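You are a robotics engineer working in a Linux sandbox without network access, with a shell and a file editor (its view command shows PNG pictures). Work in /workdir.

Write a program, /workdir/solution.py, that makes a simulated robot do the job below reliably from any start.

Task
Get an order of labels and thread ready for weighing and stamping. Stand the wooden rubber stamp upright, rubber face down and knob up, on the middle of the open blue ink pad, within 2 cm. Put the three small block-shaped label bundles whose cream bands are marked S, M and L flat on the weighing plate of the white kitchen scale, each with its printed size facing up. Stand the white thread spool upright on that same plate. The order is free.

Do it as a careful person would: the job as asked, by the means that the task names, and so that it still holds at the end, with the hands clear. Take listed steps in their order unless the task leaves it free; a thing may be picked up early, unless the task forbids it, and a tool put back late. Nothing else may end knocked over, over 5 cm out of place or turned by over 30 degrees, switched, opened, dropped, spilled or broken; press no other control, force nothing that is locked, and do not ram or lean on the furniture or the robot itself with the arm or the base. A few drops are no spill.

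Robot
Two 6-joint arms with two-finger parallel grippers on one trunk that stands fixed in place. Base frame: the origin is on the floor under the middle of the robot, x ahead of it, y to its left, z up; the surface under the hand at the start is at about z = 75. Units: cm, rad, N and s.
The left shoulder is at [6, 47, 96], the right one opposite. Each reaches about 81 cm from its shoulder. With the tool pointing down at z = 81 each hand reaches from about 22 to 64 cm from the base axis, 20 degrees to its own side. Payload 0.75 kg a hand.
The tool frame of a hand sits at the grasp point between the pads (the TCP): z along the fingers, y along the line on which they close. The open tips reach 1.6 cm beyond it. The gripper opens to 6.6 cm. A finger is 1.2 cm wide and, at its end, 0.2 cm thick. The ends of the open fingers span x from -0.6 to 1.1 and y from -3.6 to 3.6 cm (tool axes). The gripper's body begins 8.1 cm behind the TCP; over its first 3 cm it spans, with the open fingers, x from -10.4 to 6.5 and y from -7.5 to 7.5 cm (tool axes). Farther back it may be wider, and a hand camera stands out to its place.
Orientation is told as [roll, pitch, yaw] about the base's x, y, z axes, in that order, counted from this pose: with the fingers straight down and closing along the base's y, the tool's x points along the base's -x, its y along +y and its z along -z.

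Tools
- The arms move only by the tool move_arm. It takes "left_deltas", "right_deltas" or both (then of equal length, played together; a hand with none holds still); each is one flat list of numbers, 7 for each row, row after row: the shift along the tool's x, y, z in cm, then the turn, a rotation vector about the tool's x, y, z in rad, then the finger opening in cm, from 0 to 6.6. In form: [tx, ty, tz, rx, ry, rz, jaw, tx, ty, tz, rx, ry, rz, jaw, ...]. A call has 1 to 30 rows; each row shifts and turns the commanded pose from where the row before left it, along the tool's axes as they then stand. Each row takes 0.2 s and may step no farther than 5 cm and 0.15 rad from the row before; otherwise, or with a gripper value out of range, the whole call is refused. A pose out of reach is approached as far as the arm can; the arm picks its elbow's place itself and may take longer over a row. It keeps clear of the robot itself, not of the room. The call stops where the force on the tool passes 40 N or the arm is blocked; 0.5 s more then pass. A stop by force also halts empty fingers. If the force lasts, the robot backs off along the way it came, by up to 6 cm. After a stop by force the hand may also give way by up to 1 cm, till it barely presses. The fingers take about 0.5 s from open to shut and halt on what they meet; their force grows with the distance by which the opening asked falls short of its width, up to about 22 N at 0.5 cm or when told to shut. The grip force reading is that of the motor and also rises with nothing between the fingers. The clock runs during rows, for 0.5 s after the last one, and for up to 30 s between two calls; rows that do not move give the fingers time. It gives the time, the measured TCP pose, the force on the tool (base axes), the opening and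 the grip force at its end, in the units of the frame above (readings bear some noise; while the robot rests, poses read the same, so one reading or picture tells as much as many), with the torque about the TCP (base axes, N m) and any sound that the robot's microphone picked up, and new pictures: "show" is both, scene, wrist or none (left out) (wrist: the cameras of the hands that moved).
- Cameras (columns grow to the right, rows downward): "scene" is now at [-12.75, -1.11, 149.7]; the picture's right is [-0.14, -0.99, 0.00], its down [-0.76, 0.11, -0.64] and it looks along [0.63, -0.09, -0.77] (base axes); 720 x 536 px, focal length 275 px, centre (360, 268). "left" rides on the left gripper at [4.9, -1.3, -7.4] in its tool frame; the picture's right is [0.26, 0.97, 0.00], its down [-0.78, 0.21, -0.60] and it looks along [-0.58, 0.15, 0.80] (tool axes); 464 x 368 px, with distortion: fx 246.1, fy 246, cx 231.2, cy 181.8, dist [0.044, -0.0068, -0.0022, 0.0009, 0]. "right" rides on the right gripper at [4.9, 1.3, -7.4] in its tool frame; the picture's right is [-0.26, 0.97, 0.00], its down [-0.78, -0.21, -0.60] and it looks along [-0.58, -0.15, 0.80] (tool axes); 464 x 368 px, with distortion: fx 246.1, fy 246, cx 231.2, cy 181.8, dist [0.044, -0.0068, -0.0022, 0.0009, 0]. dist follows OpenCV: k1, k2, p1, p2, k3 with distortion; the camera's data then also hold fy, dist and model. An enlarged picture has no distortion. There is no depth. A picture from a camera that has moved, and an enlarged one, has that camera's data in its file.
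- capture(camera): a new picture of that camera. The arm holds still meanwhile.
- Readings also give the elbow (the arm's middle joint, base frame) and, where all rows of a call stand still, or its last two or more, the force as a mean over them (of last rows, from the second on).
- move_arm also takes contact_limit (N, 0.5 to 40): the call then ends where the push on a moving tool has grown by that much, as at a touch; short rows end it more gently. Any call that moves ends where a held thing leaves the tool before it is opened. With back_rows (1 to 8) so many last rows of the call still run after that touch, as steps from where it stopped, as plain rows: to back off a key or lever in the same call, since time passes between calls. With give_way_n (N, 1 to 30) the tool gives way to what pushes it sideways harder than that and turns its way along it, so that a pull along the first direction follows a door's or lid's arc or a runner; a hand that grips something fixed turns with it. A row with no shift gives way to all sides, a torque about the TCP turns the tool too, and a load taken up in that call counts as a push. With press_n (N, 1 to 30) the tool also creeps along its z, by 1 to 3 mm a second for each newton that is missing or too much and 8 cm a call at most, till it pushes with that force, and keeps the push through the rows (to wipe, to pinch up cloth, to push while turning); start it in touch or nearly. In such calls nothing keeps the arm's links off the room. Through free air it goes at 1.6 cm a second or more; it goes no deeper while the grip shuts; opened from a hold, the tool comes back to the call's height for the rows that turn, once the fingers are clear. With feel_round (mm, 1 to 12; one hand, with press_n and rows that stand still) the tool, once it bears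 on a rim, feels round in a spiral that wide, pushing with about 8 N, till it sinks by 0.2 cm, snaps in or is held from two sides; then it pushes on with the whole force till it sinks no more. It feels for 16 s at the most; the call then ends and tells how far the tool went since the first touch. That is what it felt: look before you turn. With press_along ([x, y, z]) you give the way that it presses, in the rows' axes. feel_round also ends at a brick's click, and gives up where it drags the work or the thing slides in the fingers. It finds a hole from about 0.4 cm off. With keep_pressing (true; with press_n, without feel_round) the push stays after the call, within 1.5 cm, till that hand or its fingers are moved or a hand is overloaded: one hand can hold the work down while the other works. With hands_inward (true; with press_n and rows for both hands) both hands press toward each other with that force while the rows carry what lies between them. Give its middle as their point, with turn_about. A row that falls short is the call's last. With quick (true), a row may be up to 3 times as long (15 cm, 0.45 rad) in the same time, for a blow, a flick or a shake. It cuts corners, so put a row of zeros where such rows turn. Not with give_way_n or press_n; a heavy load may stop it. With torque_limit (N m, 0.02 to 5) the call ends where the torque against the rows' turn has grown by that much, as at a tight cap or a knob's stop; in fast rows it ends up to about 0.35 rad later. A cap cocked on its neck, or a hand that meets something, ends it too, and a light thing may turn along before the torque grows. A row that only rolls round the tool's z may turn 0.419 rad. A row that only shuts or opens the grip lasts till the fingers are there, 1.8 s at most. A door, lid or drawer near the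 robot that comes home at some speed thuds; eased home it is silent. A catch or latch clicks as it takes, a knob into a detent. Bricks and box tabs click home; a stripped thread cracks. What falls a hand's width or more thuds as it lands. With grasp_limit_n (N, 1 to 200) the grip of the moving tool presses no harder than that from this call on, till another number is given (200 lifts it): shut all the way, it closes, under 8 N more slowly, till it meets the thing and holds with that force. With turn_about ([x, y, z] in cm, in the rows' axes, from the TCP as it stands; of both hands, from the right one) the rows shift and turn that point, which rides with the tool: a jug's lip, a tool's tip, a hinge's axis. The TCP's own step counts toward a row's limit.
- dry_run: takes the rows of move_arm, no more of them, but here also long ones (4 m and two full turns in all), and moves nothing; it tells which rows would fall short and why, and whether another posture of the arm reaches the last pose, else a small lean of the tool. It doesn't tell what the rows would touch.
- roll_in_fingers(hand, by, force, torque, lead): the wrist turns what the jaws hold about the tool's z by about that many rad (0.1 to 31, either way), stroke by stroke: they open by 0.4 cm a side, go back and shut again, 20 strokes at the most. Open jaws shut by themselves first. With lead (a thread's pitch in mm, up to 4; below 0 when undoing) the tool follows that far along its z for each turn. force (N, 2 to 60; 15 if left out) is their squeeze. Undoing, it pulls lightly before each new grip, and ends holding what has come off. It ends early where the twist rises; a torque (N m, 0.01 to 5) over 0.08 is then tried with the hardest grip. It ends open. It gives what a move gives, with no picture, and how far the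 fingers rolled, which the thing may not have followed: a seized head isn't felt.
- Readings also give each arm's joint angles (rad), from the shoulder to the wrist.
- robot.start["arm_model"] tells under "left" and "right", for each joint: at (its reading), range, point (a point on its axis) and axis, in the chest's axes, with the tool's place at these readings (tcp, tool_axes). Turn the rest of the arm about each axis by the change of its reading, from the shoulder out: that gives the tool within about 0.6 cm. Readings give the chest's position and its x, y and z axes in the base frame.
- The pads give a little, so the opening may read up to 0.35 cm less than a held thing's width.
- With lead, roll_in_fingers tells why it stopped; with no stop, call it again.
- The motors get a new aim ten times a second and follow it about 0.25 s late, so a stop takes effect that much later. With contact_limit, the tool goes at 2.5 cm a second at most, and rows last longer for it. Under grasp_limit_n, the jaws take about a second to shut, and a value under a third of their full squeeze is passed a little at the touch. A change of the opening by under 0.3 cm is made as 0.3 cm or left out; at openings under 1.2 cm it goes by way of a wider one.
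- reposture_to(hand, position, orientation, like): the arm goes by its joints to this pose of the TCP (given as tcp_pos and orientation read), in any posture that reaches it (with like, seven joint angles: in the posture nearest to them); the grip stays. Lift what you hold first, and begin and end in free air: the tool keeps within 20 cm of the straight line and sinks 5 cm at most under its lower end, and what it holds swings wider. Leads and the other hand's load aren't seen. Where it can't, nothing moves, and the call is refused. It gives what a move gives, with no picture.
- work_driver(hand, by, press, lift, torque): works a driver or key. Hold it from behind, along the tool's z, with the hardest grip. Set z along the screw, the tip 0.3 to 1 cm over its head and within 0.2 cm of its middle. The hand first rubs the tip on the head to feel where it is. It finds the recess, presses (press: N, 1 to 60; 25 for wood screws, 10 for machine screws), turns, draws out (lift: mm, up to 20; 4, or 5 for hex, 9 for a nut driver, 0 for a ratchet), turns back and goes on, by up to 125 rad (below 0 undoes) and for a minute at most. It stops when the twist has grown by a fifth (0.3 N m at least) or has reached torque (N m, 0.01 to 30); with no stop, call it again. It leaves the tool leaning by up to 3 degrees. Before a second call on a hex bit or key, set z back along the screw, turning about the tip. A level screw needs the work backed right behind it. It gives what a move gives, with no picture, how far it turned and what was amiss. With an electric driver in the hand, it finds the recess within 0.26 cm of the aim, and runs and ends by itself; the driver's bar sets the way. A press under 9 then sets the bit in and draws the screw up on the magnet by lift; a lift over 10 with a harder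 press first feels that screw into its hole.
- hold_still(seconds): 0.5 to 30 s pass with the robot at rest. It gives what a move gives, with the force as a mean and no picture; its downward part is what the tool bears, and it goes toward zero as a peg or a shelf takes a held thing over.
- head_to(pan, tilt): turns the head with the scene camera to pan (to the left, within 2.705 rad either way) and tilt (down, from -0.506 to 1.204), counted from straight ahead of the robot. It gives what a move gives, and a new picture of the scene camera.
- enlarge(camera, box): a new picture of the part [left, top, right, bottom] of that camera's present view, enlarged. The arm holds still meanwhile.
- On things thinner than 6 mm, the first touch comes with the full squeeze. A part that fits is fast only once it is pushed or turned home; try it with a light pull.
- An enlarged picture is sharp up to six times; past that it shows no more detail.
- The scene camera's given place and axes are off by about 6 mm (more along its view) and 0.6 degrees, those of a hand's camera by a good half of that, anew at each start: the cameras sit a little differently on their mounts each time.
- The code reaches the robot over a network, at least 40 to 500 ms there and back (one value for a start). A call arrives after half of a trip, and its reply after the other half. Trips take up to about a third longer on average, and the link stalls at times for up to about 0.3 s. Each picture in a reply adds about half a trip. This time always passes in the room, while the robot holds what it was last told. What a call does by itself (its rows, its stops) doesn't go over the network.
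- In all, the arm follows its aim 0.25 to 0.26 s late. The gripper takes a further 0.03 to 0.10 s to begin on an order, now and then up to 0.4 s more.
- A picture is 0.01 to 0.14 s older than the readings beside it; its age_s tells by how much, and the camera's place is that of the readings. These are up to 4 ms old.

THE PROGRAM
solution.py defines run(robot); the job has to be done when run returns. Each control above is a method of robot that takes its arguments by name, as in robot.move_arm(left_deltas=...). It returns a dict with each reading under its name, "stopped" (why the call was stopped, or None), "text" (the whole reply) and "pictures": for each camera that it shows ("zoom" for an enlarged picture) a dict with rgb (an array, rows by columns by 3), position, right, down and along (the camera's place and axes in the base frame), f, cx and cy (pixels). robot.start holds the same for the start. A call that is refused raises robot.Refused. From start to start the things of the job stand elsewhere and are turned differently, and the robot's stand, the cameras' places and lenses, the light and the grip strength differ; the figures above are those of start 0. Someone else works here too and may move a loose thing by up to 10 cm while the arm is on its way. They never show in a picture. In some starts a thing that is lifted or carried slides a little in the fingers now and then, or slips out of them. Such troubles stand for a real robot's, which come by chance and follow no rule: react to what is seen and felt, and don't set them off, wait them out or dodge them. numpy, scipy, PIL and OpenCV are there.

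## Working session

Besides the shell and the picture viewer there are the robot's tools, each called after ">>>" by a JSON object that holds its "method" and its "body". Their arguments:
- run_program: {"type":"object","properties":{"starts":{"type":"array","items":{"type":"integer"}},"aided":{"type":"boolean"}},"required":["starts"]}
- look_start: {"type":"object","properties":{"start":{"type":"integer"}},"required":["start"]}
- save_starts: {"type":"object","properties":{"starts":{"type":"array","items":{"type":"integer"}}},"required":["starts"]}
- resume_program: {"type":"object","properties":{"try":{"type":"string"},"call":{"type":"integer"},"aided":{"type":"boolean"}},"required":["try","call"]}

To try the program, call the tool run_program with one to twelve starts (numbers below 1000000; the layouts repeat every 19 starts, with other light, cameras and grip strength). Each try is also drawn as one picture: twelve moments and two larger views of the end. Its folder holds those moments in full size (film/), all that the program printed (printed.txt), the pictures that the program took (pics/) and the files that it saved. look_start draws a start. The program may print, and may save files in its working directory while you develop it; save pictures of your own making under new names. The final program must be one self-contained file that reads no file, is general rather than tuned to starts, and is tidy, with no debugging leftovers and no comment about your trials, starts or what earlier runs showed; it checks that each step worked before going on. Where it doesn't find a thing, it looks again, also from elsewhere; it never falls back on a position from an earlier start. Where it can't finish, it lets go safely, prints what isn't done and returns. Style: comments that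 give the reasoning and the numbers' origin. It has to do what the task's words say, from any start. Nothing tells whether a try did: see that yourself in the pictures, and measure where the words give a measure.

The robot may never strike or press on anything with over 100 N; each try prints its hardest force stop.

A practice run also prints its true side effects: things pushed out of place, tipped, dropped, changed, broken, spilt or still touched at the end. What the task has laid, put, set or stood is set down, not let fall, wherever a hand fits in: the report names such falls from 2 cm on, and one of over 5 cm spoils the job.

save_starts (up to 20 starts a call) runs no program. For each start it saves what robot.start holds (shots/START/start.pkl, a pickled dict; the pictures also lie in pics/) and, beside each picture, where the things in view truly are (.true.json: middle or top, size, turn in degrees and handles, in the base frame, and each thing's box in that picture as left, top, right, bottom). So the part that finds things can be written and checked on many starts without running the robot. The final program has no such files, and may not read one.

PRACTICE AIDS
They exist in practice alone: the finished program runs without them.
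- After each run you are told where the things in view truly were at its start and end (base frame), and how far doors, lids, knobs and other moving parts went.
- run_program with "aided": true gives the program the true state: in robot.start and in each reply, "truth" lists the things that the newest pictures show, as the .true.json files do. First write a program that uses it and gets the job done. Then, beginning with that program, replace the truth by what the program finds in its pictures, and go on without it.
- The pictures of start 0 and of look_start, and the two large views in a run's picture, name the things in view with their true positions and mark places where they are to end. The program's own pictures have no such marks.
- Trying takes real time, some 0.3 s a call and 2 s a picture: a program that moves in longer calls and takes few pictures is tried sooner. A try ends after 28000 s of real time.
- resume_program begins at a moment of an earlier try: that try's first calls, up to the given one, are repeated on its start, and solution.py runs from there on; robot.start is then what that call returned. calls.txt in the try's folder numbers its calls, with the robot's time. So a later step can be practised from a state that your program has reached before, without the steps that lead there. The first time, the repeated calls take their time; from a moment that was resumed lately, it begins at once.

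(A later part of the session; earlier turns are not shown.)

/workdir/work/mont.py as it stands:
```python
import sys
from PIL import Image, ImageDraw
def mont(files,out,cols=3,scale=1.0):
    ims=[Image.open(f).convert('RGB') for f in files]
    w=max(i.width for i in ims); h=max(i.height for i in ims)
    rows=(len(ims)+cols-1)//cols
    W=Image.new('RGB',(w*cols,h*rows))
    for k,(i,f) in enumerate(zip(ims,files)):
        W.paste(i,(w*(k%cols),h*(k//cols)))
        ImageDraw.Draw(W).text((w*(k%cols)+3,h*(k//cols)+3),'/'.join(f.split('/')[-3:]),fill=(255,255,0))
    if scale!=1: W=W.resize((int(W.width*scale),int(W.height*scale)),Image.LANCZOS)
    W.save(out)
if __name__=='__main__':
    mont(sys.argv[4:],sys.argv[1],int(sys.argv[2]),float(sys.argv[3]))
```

View /workdir/work/a.png

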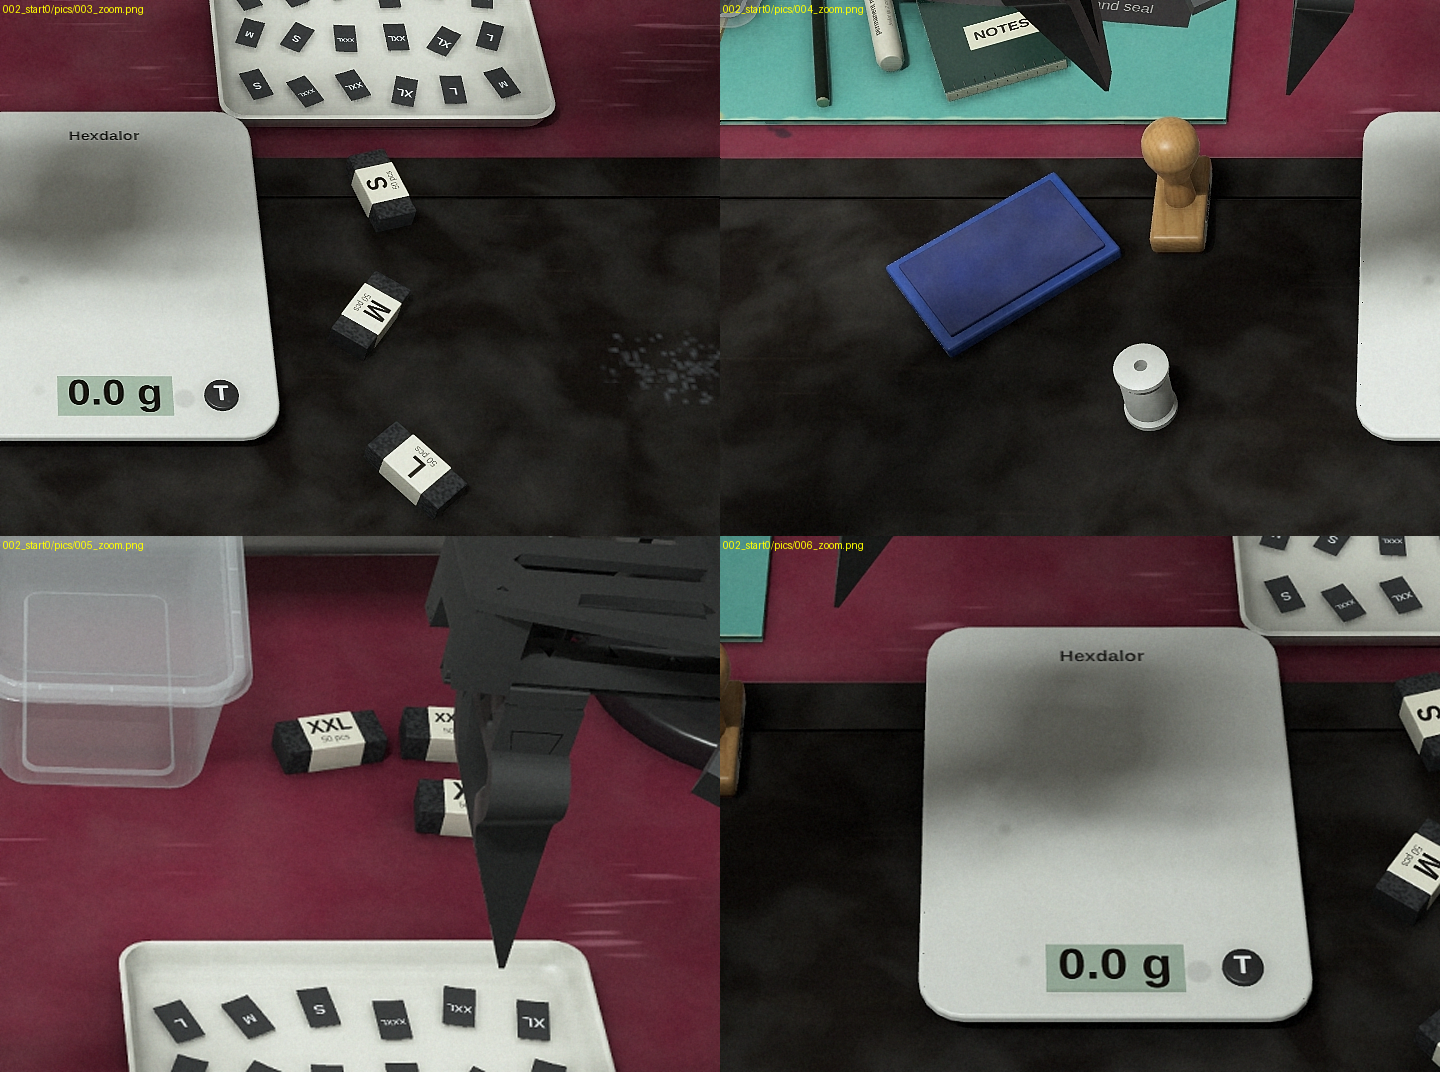

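View /workdir/work/b.png

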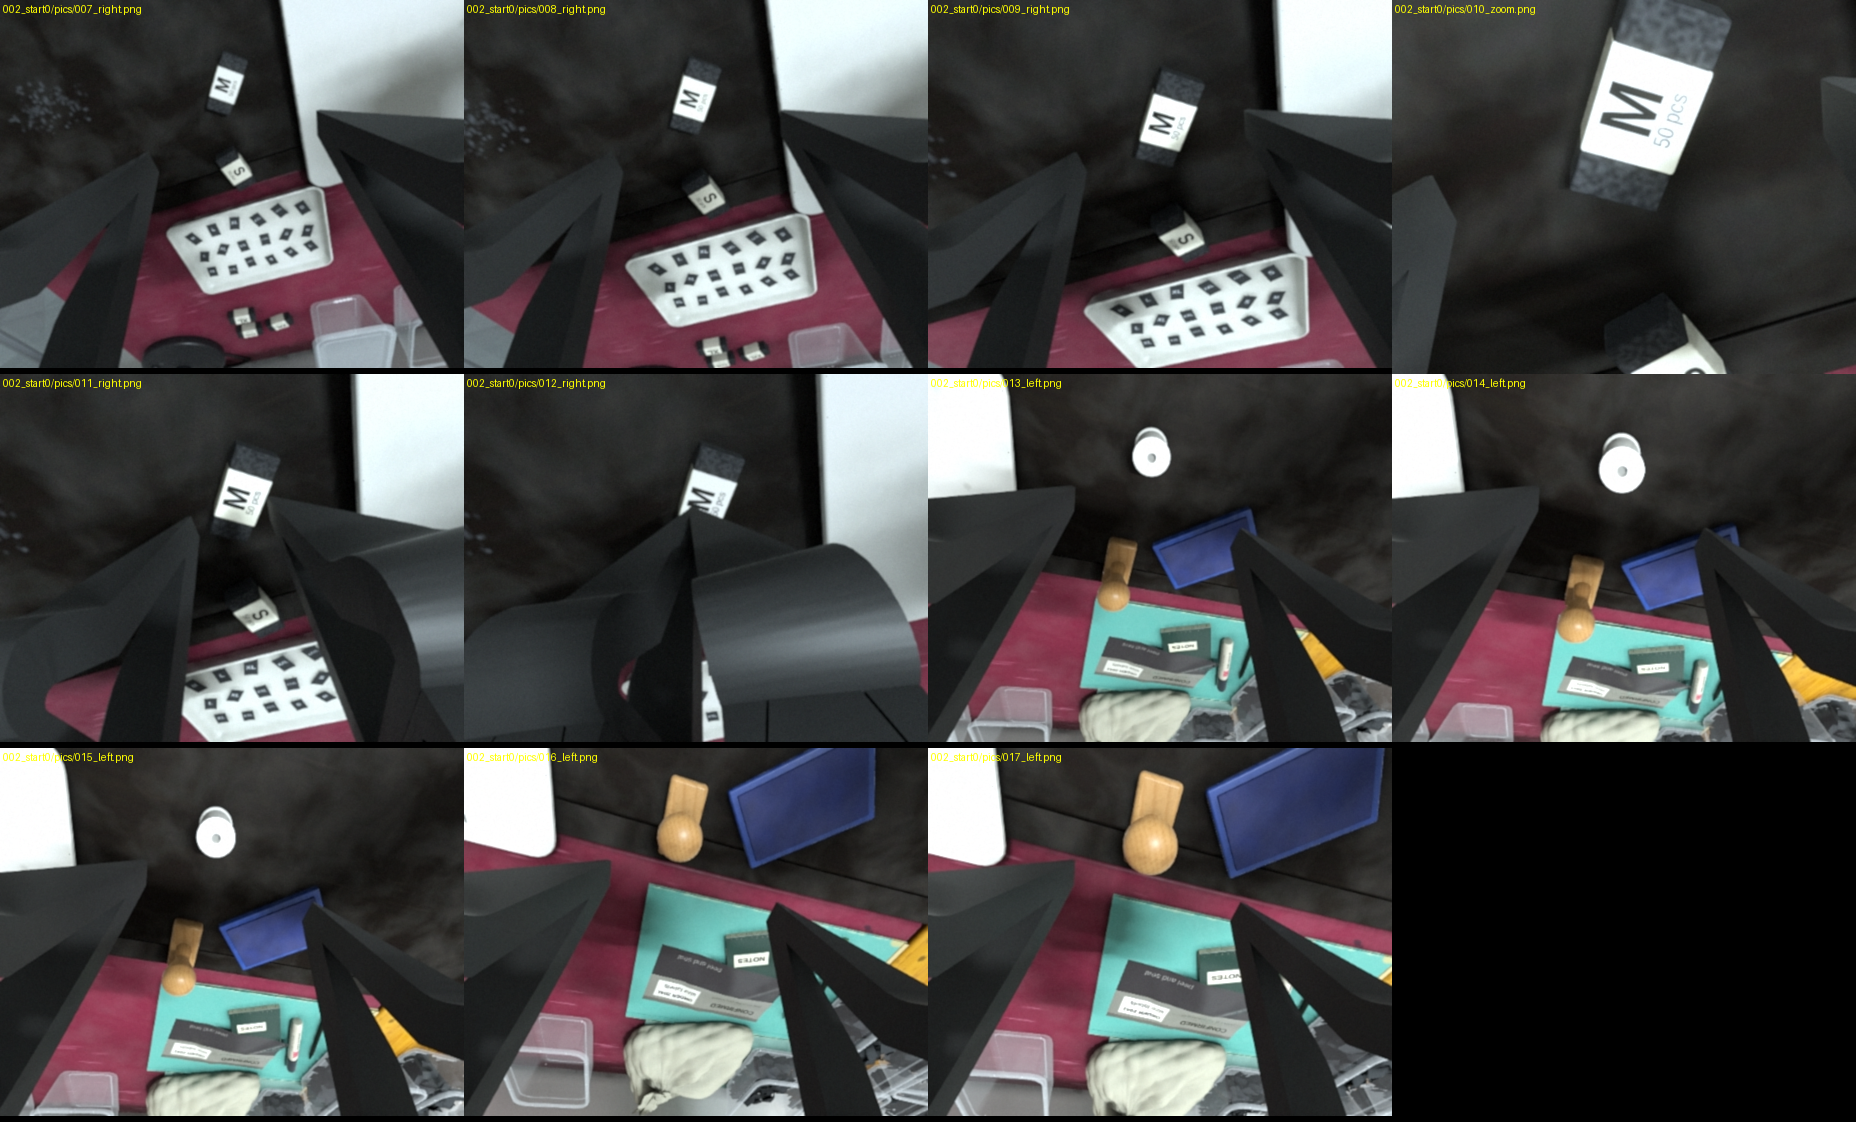

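```bash
cd /workdir; cat > work/poseerr.py <<'EOF'
import json,pickle,numpy as np,cv2,itertools
from scipy.optimize import least_squares
from scipy.spatial.transform import Rotation as Rot
np.set_printoptions(precision=2,suppress=True,linewidth=150)
def proj(p,X,dr=np.zeros(3),dt=np.zeros(3)):
    R=Rot.from_rotvec(dr).as_matrix()@np.array([p['right'],p['down'],p['along']]).T
    c=(X-p['position']-dt)@R
    K=np.array([[p['f'],0,p['cx']],[0,p.get('fy',p['f']),p['cy']],[0,0,1]])
    return cv2.projectPoints(c,np.zeros(3),np.zeros(3),K,np.array(p.get('dist',np.zeros(5)),float))[0][:,0]
for s in range(19):
    d=pickle.load(open(f'shots/{s}/start.pkl','rb'))
    for cam in ['scene','left','right']:
        p=d['pictures'][cam]
        T=[t for t in json.load(open(f'shots/{s}/pics/000_{cam}.true.json'))['things'] if 'box' in t and t['name'] in('label bundle','size label','ink pad','thread spool','notebook')]
        H,W=p['rgb'].shape[:2]
        T=[t for t in T if t['box'][0]>0 and t['box'][1]>0 and t['box'][2]<W and t['box'][3]<H]
        if len(T)<2: print(s,cam,'few');continue
        def res(v):
            o=[]
            for t in T:
                C=np.array(list(itertools.product([-.5,.5],repeat=3)))*t['size']
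                if t['name']=='thread spool':
                    a=np.linspace(0,6.28,20); C=np.array([[1.4*np.cos(b),1.4*np.sin(b),z] for b in a for z in(-2.15,2.15)])
                X=Rot.from_euler('z',t['yaw'],degrees=True).apply(C)+t['centre']
                uv=proj(p,X,v[:3],v[3:])
                o+=list(np.r_[uv.min(0),uv.max(0)]-t['box'])
            return np.r_[o,v[3:]/1.0]
        r=least_squares(res,np.zeros(6),loss='soft_l1')
        print(s,cam,len(T),'rms0 %.1f rms %.1f'%(np.sqrt(np.mean(res(np.zeros(6))**2)),np.sqrt(np.mean(r.fun**2))),'rot',np.degrees(r.x[:3]),'t',r.x[3:], p['rgb'].shape, p['f'])
EOF
python3 work/poseerr.py
```

```text
0 scene 5 rms0 2.3 rms 0.5 rot [ 0.68 -0.04  0.48] t [-0.75 -0.27  0.64] (536, 720, 3) 274.8
0 left 2 rms0 4.4 rms 0.4 rot [0.6  0.07 0.82] t [-0.51  0.2   0.16] (368, 464, 3) 246.1
0 right 9 rms0 13.6 rms 0.5 rot [ 4.71  3.09 -0.79] t [ 0.2  -0.32  0.21] (368, 464, 3) 246.1
1 scene 5 rms0 2.8 rms 0.3 rot [0.23 0.87 0.21] t [-0.   -0.16  0.19] (536, 720, 3) 283.1
1 left 2 rms0 3.7 rms 2.3 rot [-0.23  0.07  0.34] t [-0.82 -0.1  -0.04] (368, 464, 3) 246.1
1 right 10 rms0 11.3 rms 0.5 rot [ 2.93  3.83 -1.95] t [ 0.63 -0.04  0.39] (368, 464, 3) 246.1
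2 scene 5 rms0 1.2 rms 0.4 rot [-0.23 -0.2   0.09] t [-0.9   0.08 -0.07] (536, 720, 3) 322.0
2 left few
2 right 9 rms0 3.8 rms 0.5 rot [ 0.96 -0.07  2.34] t [ 0.41 -0.67 -0.2 ] (368, 464, 3) 246.1
3 scene 8 rms0 2.7 rms 0.4 rot [-0.46  0.39  0.02] t [-0.11 -0.08 -0.2 ] (536, 720, 3) 345.1
3 left 2 rms0 12.8 rms 1.4 rot [ 1.5  -4.55 -3.59] t [-1.42 -0.01  0.68] (368, 464, 3) 246.1
3 right 8 rms0 6.5 rms 0.5 rot [-2.81 -0.12  2.51] t [ 0.47 -0.06 -0.21] (368, 464, 3) 246.1
4 scene 6 rms0 2.5 rms 1.2 rot [-0.24 -0.9  -0.14] t [-0.38 -0.09 -0.92] (536, 720, 3) 340.3
4 left 3 rms0 3.4 rms 1.8 rot [ 0.48 -2.61  0.17] t [-1.67 -0.05 -0.03] (368, 464, 3) 246.1
4 right 5 rms0 5.5 rms 0.4 rot [-2.44 -0.14  0.48] t [ 0.12  0.08 -0.05] (368, 464, 3) 246.1
5 scene 5 rms0 1.0 rms 0.5 rot [ 0.11 -0.38  0.1 ] t [-0.46 -0.08  0.02] (536, 720, 3) 374.3
5 left 2 rms0 7.5 rms 0.4 rot [ 1.99 -1.03  2.11] t [-0.18 -0.37  0.3 ] (368, 464, 3) 246.1
5 right 10 rms0 6.4 rms 0.8 rot [ 2.4  -1.68 -2.14] t [-0.01  0.64 -0.71] (368, 464, 3) 246.1
6 scene 5 rms0 2.0 rms 0.4 rot [-0.57 -0.15  0.01] t [-0.05  0.03  0.03] (536, 720, 3) 326.8
6 left 3 rms0 8.2 rms 0.4 rot [ 1.24 -2.29  0.59] t [ 0.31 -0.75 -0.17] (368, 464, 3) 246.1
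6 right 9 rms0 4.2 rms 0.4 rot [ 2.03 -0.24 -0.55] t [-0.17 -0.03  0.12] (368, 464, 3) 246.1
7 scene 5 rms0 1.5 rms 0.6 rot [0.02 0.13 0.15] t [ 0.8  -0.71 -1.17] (536, 720, 3) 328.4
7 left few
7 right 7 rms0 4.8 rms 0.7 rot [1.03 0.83 2.6 ] t [ 0.35 -0.48  0.41] (368, 464, 3) 246.1
8 scene 5 rms0 2.2 rms 0.6 rot [-0.31  0.16  0.05] t [-0.36 -0.26  0.15] (536, 720, 3) 300.9
8 left 2 rms0 9.9 rms 0.9 rot [-1.22  1.12  1.69] t [-0.54 -0.43  0.12] (368, 464, 3) 246.1
8 right 8 rms0 2.9 rms 0.4 rot [ 0.99 -0.15  0.32] t [ 0.42 -0.26  0.12] (368, 464, 3) 246.1
9 scene 5 rms0 1.3 rms 0.4 rot [-0.26 -0.14 -0.32] t [-0.44  0.15  0.05] (536, 720, 3) 272.6
9 left 2 rms0 5.9 rms 1.2 rot [1.51 1.04 1.07] t [-0.26 -0.08  0.4 ] (368, 464, 3) 246.1
9 right 10 rms0 6.3 rms 0.4 rot [ 0.38  2.19 -2.64] t [ 0.59 -0.29  0.63] (368, 464, 3) 246.1
10 scene 5 rms0 3.5 rms 0.5 rot [ 0.51 -0.25  0.6 ] t [-0.96  0.11  1.08] (536, 720, 3) 354.3
10 left 2 rms0 18.1 rms 0.7 rot [-3.26 -2.25  0.16] t [-1.11 -1.5   0.62] (368, 464, 3) 246.1
10 right 10 rms0 3.0 rms 0.4 rot [ 0.24 -0.31  1.13] t [-0.1  -0.09  0.48] (368, 464, 3) 246.1
11 scene 5 rms0 3.2 rms 0.4 rot [0.26 0.7  0.09] t [-0.41 -0.07  0.19] (536, 720, 3) 300.3
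11 left few
11 right 10 rms0 8.9 rms 0.4 rot [ 3.65  2.16 -2.76] t [ 0.23 -0.48 -0.06] (368, 464, 3) 246.1
12 scene 7 rms0 1.7 rms 0.4 rot [-0.12  0.   -0.38] t [-0.49  0.14  0.48] (536, 720, 3) 362.2
12 left few
12 right 9 rms0 5.9 rms 0.9 rot [-0.01 -1.48  0.56] t [ 0.16  0.28 -0.02] (368, 464, 3) 246.1
13 scene 11 rms0 2.0 rms 0.9 rot [-0.27  0.09  0.23] t [-0.45 -0.4   0.42] (536, 720, 3) 348.4
13 left few
13 right 9 rms0 12.6 rms 0.4 rot [2.73 0.47 2.8 ] t [-0.21  0.26  0.77] (368, 464, 3) 246.1
14 scene 5 rms0 1.8 rms 0.4 rot [-0.25  0.08 -0.33] t [ 0.04 -0.05 -0.07] (536, 720, 3) 323.1
14 left 2 rms0 13.0 rms 8.9 rot [-1.45 -4.83 10.94] t [-5.07 -1.38  2.42] (368, 464, 3) 246.1
14 right 8 rms0 6.1 rms 0.4 rot [ 2.58  0.1  -1.51] t [-0.67  0.24  0.95] (368, 464, 3) 246.1
15 scene 5 rms0 2.0 rms 0.5 rot [-0.39  0.13 -0.42] t [ 0.09  0.23 -0.35] (536, 720, 3) 345.2
15 left 2 rms0 7.8 rms 0.7 rot [ 2.14 -0.41 -3.5 ] t [ 0.3  -0.2  -0.01] (368, 464, 3) 246.1
15 right 8 rms0 9.0 rms 0.5 rot [-0.01  1.56  4.8 ] t [-0.26  0.05  0.49] (368, 464, 3) 246.1
16 scene 5 rms0 1.9 rms 0.5 rot [-0.17 -0.35 -0.31] t [-0.24 -0.17 -0.09] (536, 720, 3) 319.7
16 left 2 rms0 5.3 rms 0.7 rot [-0.49 -1.61  3.6 ] t [-0.92 -0.63 -0.22] (368, 464, 3) 246.1
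16 right 10 rms0 7.8 rms 0.4 rot [ 1.67 -1.1   0.63] t [ 0.17  0.31 -0.13] (368, 464, 3) 246.1
17 scene 5 rms0 2.1 rms 0.5 rot [-0.03 -0.63 -0.32] t [-0.46 -0.06  0.21] (536, 720, 3) 300.9
17 left 4 rms0 9.1 rms 7.1 rot [ 1.41 -0.93 -1.76] t [ 0.16 -0.74  0.74] (368, 464, 3) 246.1
17 right 10 rms0 13.4 rms 0.5 rot [-0.55 -3.81  3.92] t [-1.19  0.29  0.64] (368, 464, 3) 246.1
18 scene 9 rms0 1.6 rms 1.6 rot [ 0.21 -0.02  0.23] t [ 0.01 -0.38 -0.21] (536, 720, 3) 368.7
18 left 3 rms0 9.5 rms 1.6 rot [ 2.39 -4.52  2.29] t [-2.19 -0.29 -0.37] (368, 464, 3) 246.1
18 right 6 rms0 5.1 rms 0.4 rot [-2.51 -0.6   2.39] t [ 0.14 -0.02 -0.12] (368, 464, 3) 246.1
```

```bash
cd /workdir; cat > work/probe_lib.py <<'EOF'
import numpy as np, pickle, math
from scipy.spatial.transform import Rotation as Rot
np.set_printoptions(precision=2,suppress=True,linewidth=170)
R0=np.diag([-1.,1,-1])
LOG=[]
def keep(r,tag=''):
    d={k:v for k,v in r.items() if k not in('text','pictures','arm_model')}
    d['tag']=tag
    d['pictures']={c:{k:v for k,v in p.items() if k!='rgb'} for c,p in r.get('pictures',{}).items()}
    LOG.append(d); return r
def proj(p,X):
    d=np.array(X,float)-p['position']; z=d@p['along']
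    return p['cx']+p['f']*(d@p['right'])/z, p['cy']+p['f']*(d@p['down'])/z
def tool(yaw,lean=0):
    return Rot.from_euler('ZY',[yaw,-lean],degrees=True).as_matrix()@R0
class Arm:
    def __init__(s,robot,side):
        s.robot=robot;s.side=side;s.read(robot.start);s.ap=s.p.copy();s.aR=s.R.copy();s.jaw=6.6
    def read(s,r):
        s.p=np.array(r[s.side+'_tcp_pos']);s.R=Rot.from_euler('xyz',r[s.side+'_orientation']).as_matrix()@R0
        s.F=np.array(r[s.side+'_contact_force']);s.gap=r[s.side+'_finger_gap'];s.q=np.array(r[s.side+'_joint angles'])
    def go(s,p=None,R=None,jaw=None,step=3.0,tag='',nmin=1,**k):
        p=s.ap if p is None else np.array(p,float);R=s.aR if R is None else R
        if jaw is not None:s.jaw=jaw
        rv=Rot.from_matrix(s.aR.T@R).as_rotvec()
        n=max(nmin,math.ceil(np.linalg.norm(p-s.ap)/step),math.ceil(np.linalg.norm(rv)/0.12))
        n=min(n,30)
        rows=[];c=s.aR
        for i in range(n):
            rows+=[*(c.T@(p-s.ap)/n),*(rv/n),s.jaw];c=c@Rot.from_rotvec(rv/n).as_matrix()
        r=keep(s.robot.move_arm(**{s.side+'_deltas':[float(v) for v in rows]},**k),tag)
        s.ap=p;s.aR=R;s.read(r)
        LOG[-1]['aim']=(s.side,p,R)
        print(s.side,tag,'t',r['time_s'],'aim',p,'err',s.p-p,'rot',np.degrees(Rot.from_matrix(s.R@R.T).as_rotvec()),'F',s.F,'gap',s.gap,r[s.side+'_gripper_force'],'q',s.q,r['stopped'])
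        return r
def save(): pickle.dump(LOG,open('log.pkl','wb'))
EOF
cat work/probe_lib.py > solution.py; cat >> solution.py <<'EOF'
def run(robot):
    T=robot.start['truth']; keep(robot.start,'start')
    get=lambda n:[t for t in T if t['name']==n]
    L,R=Arm(robot,'left'),Arm(robot,'right')
    L.go([28,45,100],tool(0),step=4.5);R.go([28,-45,100],tool(0),step=4.5)
    r=keep(robot.head_to(pan=0.0,tilt=0.95));p=r['pictures']['scene']
    sc=np.array(get('kitchen scale pan')[0]['top'])
    for X,w in [((40,0,75),170),((40,-27,75),60),((40,22,75),60),(sc,60)]:
        u,v=proj(p,X); w*=p['f']/300
        keep(robot.enlarge(camera='scene',box=[int(u-w),int(v-w*.75),int(u+w),int(v+w*.75)]),'zoom')
    for A,names,sg in[(R,['label bundle'],1),(L,['thread spool','rubber stamp','ink pad'],-1)]:
        sh=np.array([6,-47*sg])
        def az(c): return math.degrees(math.atan2(c[1]-sh[1],c[0]-sh[0]))
        def need(c): return max(0,math.degrees(math.asin(np.clip((np.linalg.norm(c[:2]-sh)-55)/20,-1,1))))
        c=sc+[-5,-4*sg,0]
        A.go([c[0],c[1],92],tool(az(c),need(c)),tag='scale',show='wrist')
        A.go([c[0],c[1],87],tag='scale',show='wrist')
        A.go([c[0]-4,c[1],89],tool(az(c)-40*sg,need(c)+5),tag='scale',show='wrist')
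        A.go([c[0]-4,c[1]-6*sg,92],tool(az(c)+40*sg,need(c)),tag='scale',show='wrist')
        for n in names:
            for t in get(n):
                c=np.array(t['centre']);a=az(c)
                y=t['yaw'] if n=='label bundle' else a
                y=a+((y-a+90)%180-90)
                z=max(t['foot_top_z'][1]+4.5,81 if sg>0 else 87)
                A.go([c[0],c[1],z+7],tool(y,need(c)),tag=n,show='wrist')
                A.go([c[0],c[1],z],tag=n,show='wrist')
                A.go([c[0],c[1],z+7])
        A.go([28,-45*sg,100],tool(0),step=4.5)
    save()
EOF
```

```text
(no output)
```

>>> {"method": "run_program", "body": {"starts": [0,1,4,13], "aided": true}}

```text
start 0: the program ran to its end; ended at 58 s after 35 calls; force stops 0; side effects: none; picture: runs/003_start0/film.png
truly, at the start (base frame, cm): rubber stamp middle [43.7, 13.8, 78.9], turned 0.0 degrees; ink pad middle [40.0, 23.5, 75.6], turned 129.0 degrees; label bundle middle [44.9, -20.8, 75.7], turned 15.0 degrees; kitchen scale pan top [40.8, -5.0, 76.8], turned -90.0 degrees; label bundle middle [36.2, -19.1, 75.7], turned 143.0 degrees; label bundle middle [26.7, -20.2, 75.7], turned 40.0 degrees; thread spool middle [30.7, 14.4, 77.1], turned 78.0 degrees; kitchen scale tare button middle [30.4, -10.5, 76.9], slid to -0.0 (shut 0.0, open 0.2); kitchen scale middle [39.0, -5.0, 75.9], turned -90.0 degrees; size label middle [53.1, -23.5, 74.9], turned -16.0 degrees; size label middle [53.1, -17.5, 74.9], turned 26.0 degrees; size label middle [53.6, -20.4, 74.9], turned 21.0 degrees; size label middle [53.2, -26.5, 74.9], turned 0.0 degrees; size label middle [53.7, -14.5, 74.9], turned 19.0 degrees; size label middle [53.8, -29.5, 74.9], turned 20.0 degrees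; size label middle [57.5, -20.4, 74.9], turned -2.0 degrees
truly, at the end (base frame, cm): rubber stamp middle [43.7, 13.8, 78.9], turned 0.0 degrees; ink pad middle [40.0, 23.5, 75.6], turned 129.0 degrees; label bundle middle [44.9, -20.8, 75.7], turned 15.0 degrees; kitchen scale pan top [40.8, -5.0, 76.8], turned -90.0 degrees; label bundle middle [36.2, -19.1, 75.7], turned 143.0 degrees; label bundle middle [26.7, -20.2, 75.7], turned 40.0 degrees; thread spool middle [30.7, 14.4, 77.1], turned 78.0 degrees; size label middle [53.8, -29.5, 74.9], turned 20.0 degrees; pen middle [58.7, 38.0, 75.3], turned 14.0 degrees; marker middle [60.6, 34.5, 75.9], turned -70.0 degrees; kitchen scale tare button middle [30.4, -10.5, 76.9], slid to -0.0 (shut 0.0, open 0.2); size label middle [53.1, -23.5, 74.9], turned -16.0 degrees; size label middle [57.7, -29.5, 74.9], turned -21.0 degrees; notebook middle [58.5, 27.3, 75.4], turned -158.0 degrees; size label middle [53.6, -20.4, 74.9], turned 21.0 degrees; S and M label tub middle [66.2, 46.5, 79.0], turned -93.0 degrees
truly, parts that move: kitchen scale tare button slides from 0 (shut) to 2 (open) mm: -0 at the start, -0 to -0 on the way, -0 at the end
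9] rot [0.28 0.57 0.51] F [ 1.7 -0.1 -8.8] gap 6.59 0.1 q [ 0.1  -0.43  0.    2.22  0.01  1.37  0.09] None
left scale t 37.3 aim [35.8 -1.  92. ] err [-0.08  0.38  0.5 ] rot [-0.37  0.04  0.85] F [-14.7  23.9  -5. ] gap 6.59 0.0 q [1.01 0.74 0.   0.89 0.   1.43 0.01] None
left scale t 38.4 aim [35.8 -1.  87. ] err [ 0.15 -0.01  1.01] rot [-0.97 -0.41  0.68] F [ 1.8 -3.8  6.3] gap 6.59 0.2 q [1.01 0.78 0.   0.98 0.   1.3  0.01] None
left scale t 40.2 aim [31.8 -1.  89. ] err [ 0.03  0.09 -1.48] rot [ 1.21  0.76 -0.2 ] F [ 10.8 -20.8  -2.2] gap 6.59 0.0 q [ 1.12  0.69  0.    1.15 -0.12  1.21  0.83] None
left scale t 43.3 aim [31.8  5.  92. ] err [ 0.06 -0.18 -1.24] rot [0.76 0.47 0.21] F [ 11.  -19.   -1.6] gap 6.59 0.0 q [ 1.    0.51  0.    1.35  0.05  1.24 -0.72] None
left thread spool t 45.4 aim [30.7 14.4 94. ] err [ 0.03 -0.31 -0.73] rot [ 0.15  0.76 -0.32] F [ 10.9 -14.2  -0.8] gap 6.59 0.0 q [ 0.92  0.25  0.    1.67  0.01  1.23 -0.01] None
left thread spool t 46.6 aim [30.7 14.4 87. ] err [ 0.02 -0.17  0.99] rot [-1.02 -0.27 -0.04] F [ 1.2 -2.1  6.8] gap 6.59 0.0 q [ 0.92  0.3   0.    1.79  0.01  1.03 -0.01] None
left  t 47.9 aim [30.7 14.4 94. ] err [-0.31  0.19 -1.17] rot [ 0.88  1.31 -0.03] F [-0.1  0.7 -8.3] gap 6.59 0.1 q [ 0.92  0.25  0.    1.7   0.01  1.23 -0.01] None
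left rubber stamp t 49.5 aim [43.7 13.8 94.3] err [-0.31  0.11  0.22] rot [-0.53  0.01 -0.23] F [-17.1  13.3  -4.1] gap 6.59 0.1 q [ 0.72  0.52  0.    1.2   0.01  1.42 -0.01] None
left rubber stamp t 50.8 aim [43.7 13.8 87.3] err [ 0.12 -0.2   0.8 ] rot [-0.83 -0.34 -0.12] F [ 3.4 -2.6  5. ] gap 6.59 0.0 q [ 0.72  0.59  0.    1.3   0.01  1.24 -0.01] None
left  t 52.0 aim [43.7 13.8 94.3] err [-0.16  0.05 -1.86] rot [ 1.03  1.77 -0.22] F [-1.3 -0.1 -9.1] gap 6.59 0.0 q [ 0.72  0.57  0.    1.18  0.01  1.42 -0.01] None
left ink pad t 53.4 aim [40.  23.5 94. ] err [ 0.06 -0.17 -0.9 ] rot [ 0.23  1.44 -0.06] F [ 14.9 -11.1   0. ] gap 6.59 0.1 q [ 0.6   0.27  0.    1.65  0.01  1.25 -0.01] None
left ink pad t 54.7 aim [40.  23.5 87. ] err [ 0.2  -0.13  0.81] rot [-0.97 -0.3   0.04] F [ 2.1 -1.4  5.8] gap 6.59 0.0 q [ 0.6   0.33  0.    1.76  0.01  1.04 -0.01] None
left  t 56.0 aim [40.  23.5 94. ] err [-0.33  0.22 -1.3 ] rot [ 0.44  1.65 -0.06] F [-0.3 -0.5 -9.7] gap 6.59 0.1 q [ 0.6   0.26  0.    1.68  0.01  1.23 -0.01] None
left  t 57.8 aim [ 28.  45. 100.] err [ 0.37 -0.17 -0.3 ] rot [-0.97  0.4   0.  ] F [12.  -1.5  2.6] gap 6.59 0.0 q [ 0.08 -0.42  0.    2.2   0.02  1.37  0.08] None

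start 1: the program ran to its end; ended at 65 s after 35 calls; force stops 0; side effects: none; picture: runs/003_start1/film.png
truly, at the start (base frame, cm): rubber stamp middle [49.9, 3.7, 78.9], turned 0.0 degrees; ink pad middle [42.1, 20.6, 75.6], turned -5.0 degrees; label bundle middle [40.6, -28.9, 75.7], turned -113.0 degrees; kitchen scale pan top [50.8, -10.0, 76.8], turned -90.0 degrees; label bundle middle [35.0, -23.4, 75.7], turned -97.0 degrees; label bundle middle [52.7, -35.7, 75.7], turned 71.0 degrees; thread spool middle [51.8, 9.3, 77.1], turned 3.0 degrees; kitchen scale tare button middle [40.4, -15.5, 76.9], slid to -0.0 (shut 0.0, open 0.2); kitchen scale middle [49.0, -10.0, 75.9], turned -90.0 degrees; size label middle [63.1, -22.5, 74.9], turned 26.0 degrees; size label middle [63.7, -19.5, 74.9], turned 19.0 degrees; size label middle [63.6, -25.4, 74.9], turned 21.0 degrees; size label middle [63.1, -28.5, 74.9], turned -16.0 degrees; size label middle [63.2, -31.5, 74.9], turned 0.0 degrees; size label middle [63.8, -34.5, 74.9], turned 20.0 degrees; size label middle [67.6, -22.4, 74.9], turned -32.0 degrees
truly, at the end (base frame, cm): rubber stamp middle [49.9, 3.7, 78.9], turned 0.0 degrees; ink pad middle [42.1, 20.6, 75.6], turned -5.0 degrees; label bundle middle [40.6, -28.9, 75.7], turned -113.0 degrees; kitchen scale pan top [50.8, -10.0, 76.8], turned -90.0 degrees; label bundle middle [35.0, -23.4, 75.7], turned -97.0 degrees; label bundle middle [52.7, -35.7, 75.7], turned 71.0 degrees; thread spool middle [51.8, 9.3, 77.1], turned 3.0 degrees; kitchen scale tare button middle [40.4, -15.5, 76.9], slid to -0.0 (shut 0.0, open 0.2); size label middle [63.8, -34.5, 74.9], turned 20.0 degrees
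truly, parts that move: kitchen scale tare button slides from 0 (shut) to 2 (open) mm: -0 at the start, -0 to -0 on the way, -0 at the end
ot [ 0.63 -0.17  0.29] F [10.9  2.4  2.4] gap 6.59 0.1 q [ 0.08 -0.43  0.    2.2   0.01  1.36  0.07] None
left scale t 40.4 aim [45.8 -6.  92. ] err [-0.02  0.3   0.39] rot [-0.13 -0.1   0.21] F [-16.   21.   -2.6] gap 6.59 0.2 q [0.92 0.77 0.   0.96 0.   0.81 0.  ] None
left scale t 41.8 aim [45.8 -6.  87. ] err [0.1  0.06 1.  ] rot [-0.54 -0.4  -0.07] F [ 2.9 -4.1  4.7] gap 6.59 0.0 q [ 0.93  0.81  0.    1.02  0.    0.7  -0.01] None
left scale t 43.9 aim [41.8 -6.  89. ] err [0.1  0.13 0.45] rot [-0.11 -0.06 -0.27] F [-10.   23.4  -0.8] gap 6.59 0.1 q [ 1.13  0.82  0.    0.99 -0.65  0.96  1.17] None
left scale t 47.3 aim [41.8  0.  92. ] err [-0.23  0.14  0.41] rot [-0.29 -0.22 -0.13] F [-14.8  13.8  -1. ] gap 6.59 0.0 q [ 0.78  0.6   0.    1.25  0.56  0.93 -1.11] None
left thread spool t 50.0 aim [51.8  9.3 94. ] err [-0.19 -0.11  0.3 ] rot [-0.65  0.   -0.42] F [-21.6  17.6  -5.5] gap 6.59 0.0 q [ 0.69  0.75  0.    0.83  0.01  1.34 -0.01] None
left thread spool t 51.6 aim [51.8  9.3 87. ] err [-0.22  0.01  0.86] rot [-0.75 -0.29 -0.16] F [ 3.9 -4.2  4.5] gap 6.59 0.0 q [ 0.69  0.77  0.    1.    0.01  1.14 -0.01] None
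left  t 53.3 aim [51.8  9.3 94. ] err [-0.37  0.12 -1.75] rot [ 0.71  1.48 -0.16] F [-5.8  4.3 -6.9] gap 6.59 0.1 q [ 0.69  0.77  0.    0.84  0.01  1.33 -0.  ] None
left rubber stamp t 54.5 aim [49.9  3.7 94.3] err [-0.19  0.18 -0.31] rot [ 0.68  1.23 -0.04] F [-12.9  12.6  -4. ] gap 6.59 0.0 q [ 0.78  0.77  0.    0.81  0.01  1.25 -0.  ] None
left rubber stamp t 56.1 aim [49.9  3.7 87.3] err [ 0.02 -0.09  1.04] rot [-0.49 -0.12 -0.01] F [ 4.  -4.   6.1] gap 6.59 0.1 q [ 0.78  0.79  0.    0.97  0.01  1.03 -0.  ] None
left  t 57.7 aim [49.9  3.7 94.3] err [-0.14  0.08 -2.03] rot [1.19 1.6  0.05] F [-3.6  4.1 -8. ] gap 6.59 0.0 q [ 0.78  0.79  0.    0.83  0.01  1.22 -0.  ] None
left ink pad t 59.9 aim [42.1 20.6 94. ] err [ 0.15 -0.25 -0.8 ] rot [-0.22  0.66 -0.2 ] F [ 13.5 -10.6  -1.4] gap 6.59 0.0 q [ 0.63  0.37  0.    1.49  0.01  1.29 -0.01] None
left ink pad t 61.4 aim [42.1 20.6 87. ] err [-0.05 -0.09  0.82] rot [-0.87 -0.5  -0.15] F [ 3.9 -1.6  6.3] gap 6.59 0.1 q [ 0.63  0.41  0.    1.61  0.01  1.1  -0.01] None
left  t 63.0 aim [42.1 20.6 94. ] err [-0.29  0.11 -1.17] rot [ 0.51  1.47 -0.2 ] F [-0.7  1.  -8.5] gap 6.59 0.0 q [ 0.63  0.37  0.    1.51  0.01  1.29 -0.01] None
left  t 65.2 aim [ 28.  45. 100.] err [ 0.19  0.02 -0.07] rot [-0.92 -0.11 -0.52] F [11.7 -1.5  2.2] gap 6.59 0.1 q [ 0.08 -0.43  0.    2.2   0.02  1.37  0.06] None

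start 4: the program ran to its end; ended at 63 s after 35 calls; force stops 0; side effects: none; picture: runs/003_start4/film.png
truly, at the start (base frame, cm): rubber stamp middle [40.0, 19.3, 78.9], turned 0.0 degrees; ink pad middle [48.4, 38.4, 75.6], turned -174.0 degrees; label bundle middle [54.2, -23.7, 75.7], turned -30.0 degrees; kitchen scale pan top [50.8, 0.0, 76.8], turned -90.0 degrees; label bundle middle [43.6, -17.1, 75.7], turned 80.0 degrees; label bundle middle [37.2, -29.8, 75.7], turned -135.0 degrees; thread spool middle [47.2, 29.0, 77.1], turned -163.0 degrees; kitchen scale tare button middle [40.4, -5.5, 76.9], slid to -0.0 (shut 0.0, open 0.2); kitchen scale middle [49.0, 0.0, 75.9], turned -90.0 degrees; notebook middle [68.5, 32.3, 75.4], turned -158.0 degrees; marker middle [70.6, 39.5, 75.9], turned -70.0 degrees; pen middle [68.7, 43.0, 75.3], turned 14.0 degrees; ledger middle [72.6, 33.4, 74.7], turned -90.0 degrees; size label middle [63.1, -12.4, 74.9], turned 26.0 degrees; plastic mailer middle [74.7, 28.7, 75.3], its own corners [[70.1, 38.6, 76.1], [68.4, 19.8, 75.0], [79.4, 18.8, 75.0], [81.0, 37.7, 75.0]], 100% lying open; size label middle [63.7, -9.5, 74.9], turned 19.0 degrees
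truly, at the end (base frame, cm): rubber stamp middle [40.0, 19.3, 78.9], turned 0.0 degrees; ink pad middle [48.4, 38.4, 75.6], turned -174.0 degrees; label bundle middle [54.2, -23.7, 75.7], turned -30.0 degrees; kitchen scale pan top [50.8, 0.0, 76.8], turned -90.0 degrees; label bundle middle [43.6, -17.1, 75.7], turned 80.0 degrees; label bundle middle [37.2, -29.8, 75.7], turned -135.0 degrees; thread spool middle [47.2, 29.0, 77.1], turned -163.0 degrees
truly, parts that move: kitchen scale tare button slides from 0 (shut) to 2 (open) mm: -0 at the start, -0 to -0 on the way, -0 at the end
r [ 0.47  0.21 -0.06] rot [1.03 0.12 0.63] F [11.   1.8  1.3] gap 6.6 0.1 q [ 0.08 -0.42  0.    2.19  0.02  1.37  0.07] None
left scale t 40.6 aim [45.8  4.  92. ] err [0.07 0.35 0.43] rot [ 0.01 -0.22  0.43] F [-19.4  21.5  -4.7] gap 6.6 0.0 q [ 0.82  0.75  0.    0.88 -0.01  1.33  0.  ] None
left scale t 41.8 aim [45.8  4.  87. ] err [ 0.14 -0.04  0.76] rot [-0.28 -0.49  0.26] F [ 4.8 -4.9  6.6] gap 6.6 0.0 q [ 0.82  0.79  0.    0.97 -0.01  1.19  0.01] None
left scale t 43.7 aim [41.8  4.  89. ] err [ 0.25  0.05 -1.66] rot [ 1.03  0.61 -0.21] F [ 16.3 -20.1  -3.7] gap 6.6 0.1 q [ 0.94  0.7   0.    1.15 -0.21  1.13  0.89] None
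left scale t 46.9 aim [41.8 10.  92. ] err [-0.15  0.12 -1.61] rot [1.7  1.16 0.06] F [-3.   3.  -9.2] gap 6.6 0.1 q [ 0.76  0.54  0.    1.32  0.13  1.19 -0.81] None
left thread spool t 49.6 aim [47.2 29.  94. ] err [ 0.09 -0.12 -1.1 ] rot [ 0.03  1.05 -0.52] F [15.3 -7.5 -2.4] gap 6.6 0.1 q [ 0.41  0.38  0.    1.48  0.01  1.29 -0.01] None
left thread spool t 50.9 aim [47.2 29.  87. ] err [ 0.28 -0.08  0.7 ] rot [-0.74 -0.68 -0.18] F [ 3.8 -2.1  5.9] gap 6.6 0.0 q [ 0.41  0.43  0.    1.59  0.01  1.1  -0.01] None
left  t 52.3 aim [47.2 29.  94. ] err [-0.23  0.14 -1.3 ] rot [ 0.32  1.74 -0.11] F [-1.7  1.1 -9.1] gap 6.6 0.1 q [ 0.41  0.38  0.    1.49  0.01  1.3  -0.01] None
left rubber stamp t 54.0 aim [40.  19.3 94.3] err [ 0.29  0.29 -0.95] rot [0.76 0.93 0.27] F [ 17.2 -13.3   0.1] gap 6.6 0.1 q [ 0.68  0.34  0.    1.53  0.    1.29 -0.01] None
left rubber stamp t 55.4 aim [40.  19.3 87.3] err [0.4  0.   0.74] rot [-0.65 -0.8   0.09] F [ 2.7 -1.7  6.3] gap 6.6 0.1 q [ 0.68  0.39  0.    1.64  0.    1.09 -0.01] None
left  t 56.7 aim [40.  19.3 94.3] err [-0.07  0.35 -1.18] rot [1.01 1.24 0.09] F [-1.2  2.1 -9.6] gap 6.6 0.1 q [ 0.68  0.34  0.    1.54  0.    1.29 -0.01] None
left ink pad t 59.0 aim [48.4 38.4 94. ] err [-0.06 -0.14  0.59] rot [-0.56 -0.18 -0.11] F [-12.6   2.2  -1.5] gap 6.6 0.2 q [ 0.2   0.29  0.    1.56  0.01  1.28 -0.01] None
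left ink pad t 60.3 aim [48.4 38.4 87. ] err [ 0.14 -0.14  1.06] rot [-0.56 -0.76  0.06] F [ 3.9 -0.6  6.1] gap 6.6 0.1 q [ 0.2   0.37  0.    1.67  0.01  1.08 -0.  ] None
left  t 61.7 aim [48.4 38.4 94. ] err [-0.26 -0.07 -1.62] rot [-0.07  1.65  0.01] F [-1.5  0.  -9. ] gap 6.6 0.1 q [ 0.2   0.33  0.    1.58  0.01  1.26 -0.  ] None
left  t 63.4 aim [ 28.  45. 100.] err [ 0.7  -0.1  -0.32] rot [-0.63 -0.28 -0.4 ] F [11.7 -1.9  2.5] gap 6.6 0.0 q [ 0.08 -0.41  0.    2.19  0.01  1.36  0.07] None

start 13: the program ran to its end; ended at 74 s after 35 calls; force stops 0; side effects: none; picture: runs/003_start13/film.png
truly, at the start (base frame, cm): rubber stamp middle [30.2, 7.9, 78.9], turned 0.0 degrees; ink pad middle [43.8, 17.1, 75.6], turned -93.0 degrees; label bundle middle [35.6, -20.9, 75.7], turned -179.0 degrees; kitchen scale pan top [40.8, -5.0, 76.8], turned -90.0 degrees; label bundle middle [28.0, -28.6, 75.7], turned -66.0 degrees; label bundle middle [44.9, -22.3, 75.7], turned -71.0 degrees; thread spool middle [21.7, 10.2, 77.1], turned -144.0 degrees; kitchen scale tare button middle [30.4, -10.5, 76.9], slid to -0.0 (shut 0.0, open 0.2); kitchen scale middle [39.0, -5.0, 75.9], turned -90.0 degrees; size label middle [53.1, -23.5, 74.9], turned -16.0 degrees; size label middle [53.2, -26.5, 74.9], turned 0.0 degrees; size label middle [53.6, -20.4, 74.9], turned 21.0 degrees; size label middle [53.1, -17.5, 74.9], turned 26.0 degrees; size label middle [53.8, -29.5, 74.9], turned 20.0 degrees; size label middle [53.7, -14.5, 74.9], turned 19.0 degrees; size label middle [57.2, -26.5, 74.9], turned -34.0 degrees
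truly, at the end (base frame, cm): rubber stamp middle [30.2, 7.9, 78.9], turned 0.0 degrees; ink pad middle [43.8, 17.1, 75.6], turned -93.0 degrees; label bundle middle [35.6, -20.9, 75.7], turned -179.0 degrees; kitchen scale pan top [40.8, -5.0, 76.8], turned -90.0 degrees; label bundle middle [28.0, -28.6, 75.7], turned -66.0 degrees; label bundle middle [44.9, -22.3, 75.7], turned -71.0 degrees; thread spool middle [21.7, 10.2, 77.1], turned -144.0 degrees; pen middle [58.7, 38.0, 75.3], turned 14.0 degrees; size label middle [53.2, -26.5, 74.9], turned 0.0 degrees; marker middle [60.6, 34.5, 75.9], turned -70.0 degrees; size label middle [53.1, -23.5, 74.9], turned -16.0 degrees; kitchen scale tare button middle [30.4, -10.5, 76.9], slid to -0.0 (shut 0.0, open 0.2); size label middle [57.7, -29.5, 74.9], turned -21.0 degrees; size label middle [57.2, -26.5, 74.9], turned -34.0 degrees; notebook middle [58.5, 27.3, 75.4], turned -158.0 degrees; size label middle [53.6, -20.4, 74.9], turned 21.0 degrees
truly, parts that move: kitchen scale tare button slides from 0 (shut) to 2 (open) mm: -0 at the start, -0 to -0 on the way, -0 at the end
12] rot [0.63 0.23 0.51] F [13.   0.6  2.3] gap 6.59 0.1 q [ 0.08 -0.42  0.    2.19  0.01  1.38  0.07] None
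left scale t 48.4 aim [35.8 -1.  92. ] err [0.29 0.36 0.64] rot [-0.01 -0.21  0.37] F [-12.7  20.   -3.6] gap 6.59 0.0 q [ 1.01  0.75  0.    0.86 -0.    1.45  0.  ] None
left scale t 49.9 aim [35.8 -1.  87. ] err [0.38 0.02 0.94] rot [-0.32 -0.47  0.32] F [ 2.1 -2.7  6.5] gap 6.59 0.0 q [ 1.01  0.79  0.    0.95 -0.    1.32  0.  ] None
left scale t 52.3 aim [31.8 -1.  89. ] err [ 0.12  0.08 -1.38] rot [ 1.28  0.62 -0.18] F [ 10.3 -20.8  -1.8] gap 6.59 0.1 q [ 1.12  0.69  0.    1.15 -0.12  1.22  0.83] None
left scale t 55.8 aim [31.8  5.  92. ] err [ 0.06 -0.17 -1.15] rot [0.96 0.27 0.22] F [ 10.  -16.6  -2.6] gap 6.59 0.1 q [ 1.    0.51  0.    1.35  0.04  1.25 -0.72] None
left thread spool t 57.9 aim [21.7 10.2 94. ] err [ 0.21 -0.18 -0.62] rot [ 0.52  0.1  -0.14] F [  7.  -13.8  -1.7] gap 6.59 0.0 q [ 1.16  0.22  0.    1.71 -0.    1.22 -0.01] None
left thread spool t 59.6 aim [21.7 10.2 87. ] err [ 0.18 -0.32  1.06] rot [-0.88 -0.56 -0.02] F [ 0.8 -1.5  5.8] gap 6.59 0.1 q [ 1.17  0.28  0.    1.81 -0.    1.03  0.  ] None
left  t 61.4 aim [21.7 10.2 94. ] err [ 0.02  0.16 -1.08] rot [1.07 0.27 0.09] F [-0.4 -1.1 -9. ] gap 6.59 0.0 q [ 1.17  0.22  0.    1.73 -0.    1.21  0.  ] None
left rubber stamp t 62.9 aim [30.2  7.9 94.3] err [0.07 0.08 0.46] rot [-0.28 -0.31 -0.25] F [-8.5 12.8 -3.6] gap 6.59 0.1 q [ 1.02  0.38  0.    1.42 -0.    1.33 -0.01] None
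left rubber stamp t 64.5 aim [30.2  7.9 87.3] err [ 0.29 -0.25  0.93] rot [-0.53 -0.46 -0.25] F [ 1.  -0.8  5.6] gap 6.59 0.0 q [ 1.01  0.46  0.    1.52 -0.    1.15 -0.01] None
left  t 66.2 aim [30.2  7.9 94.3] err [ 0.12  0.05 -1.17] rot [ 1.52  0.81 -0.14] F [ 0.5 -0.7 -8.3] gap 6.59 0.1 q [ 1.01  0.42  0.    1.42 -0.    1.33 -0.01] None
left ink pad t 68.3 aim [43.8 17.1 94. ] err [-0.3  -0.12  0.2 ] rot [-0.31 -0.12 -0.27] F [-13.5  10.5  -3.4] gap 6.59 0.1 q [ 0.67  0.46  0.    1.32  0.    1.36 -0.  ] None
left ink pad t 69.9 aim [43.8 17.1 87. ] err [ 0.22 -0.49  0.87] rot [-0.53 -0.39 -0.16] F [ 2.1 -1.8  5.5] gap 6.59 0.1 q [ 0.67  0.54  0.    1.4   0.    1.19 -0.  ] None
left  t 71.6 aim [43.8 17.1 94. ] err [-0.05 -0.19 -1.52] rot [ 1.04  1.59 -0.16] F [ 0.7  0.2 -8.4] gap 6.59 0.0 q [ 0.67  0.51  0.    1.3   0.    1.37 -0.  ] None
left  t 74.1 aim [ 28.  45. 100.] err [ 0.3  -0.29 -0.03] rot [-0.8   0.23 -0.17] F [10.5 -1.9  2.3] gap 6.59 0.1 q [ 0.09 -0.43  0.    2.19  0.01  1.38  0.08] None
```

```bash
cd /workdir; ls runs/003_start1 ; ls runs/003_start1/pics | grep png | tr '\n' ' '; P=runs/003_start1/pics; python3 work/mont.py work/b.png 5 0.8 $(ls $P/*_right.png $P/*_left.png | grep -v 000_); P=runs/003_start13/pics; python3 work/mont.py work/a.png 2 1 $P/*_zoom.png
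```

```text
calls.txt
film
film.png
log.pkl
pics
printed.txt
solution.py
000_left.png 000_right.png 000_scene.png 003_scene.png 004_zoom.png 005_zoom.png 006_zoom.png 007_zoom.png 008_right.png 010_right.png 011_right.png 012_right.png 014_right.png 015_right.png 017_right.png 019_right.png 021_right.png 023_right.png 027_left.png 028_left.png 030_left.png 031_left.png 033_left.png 034_left.png 037_left.png 038_left.png 040_left.png 042_left.png 
```

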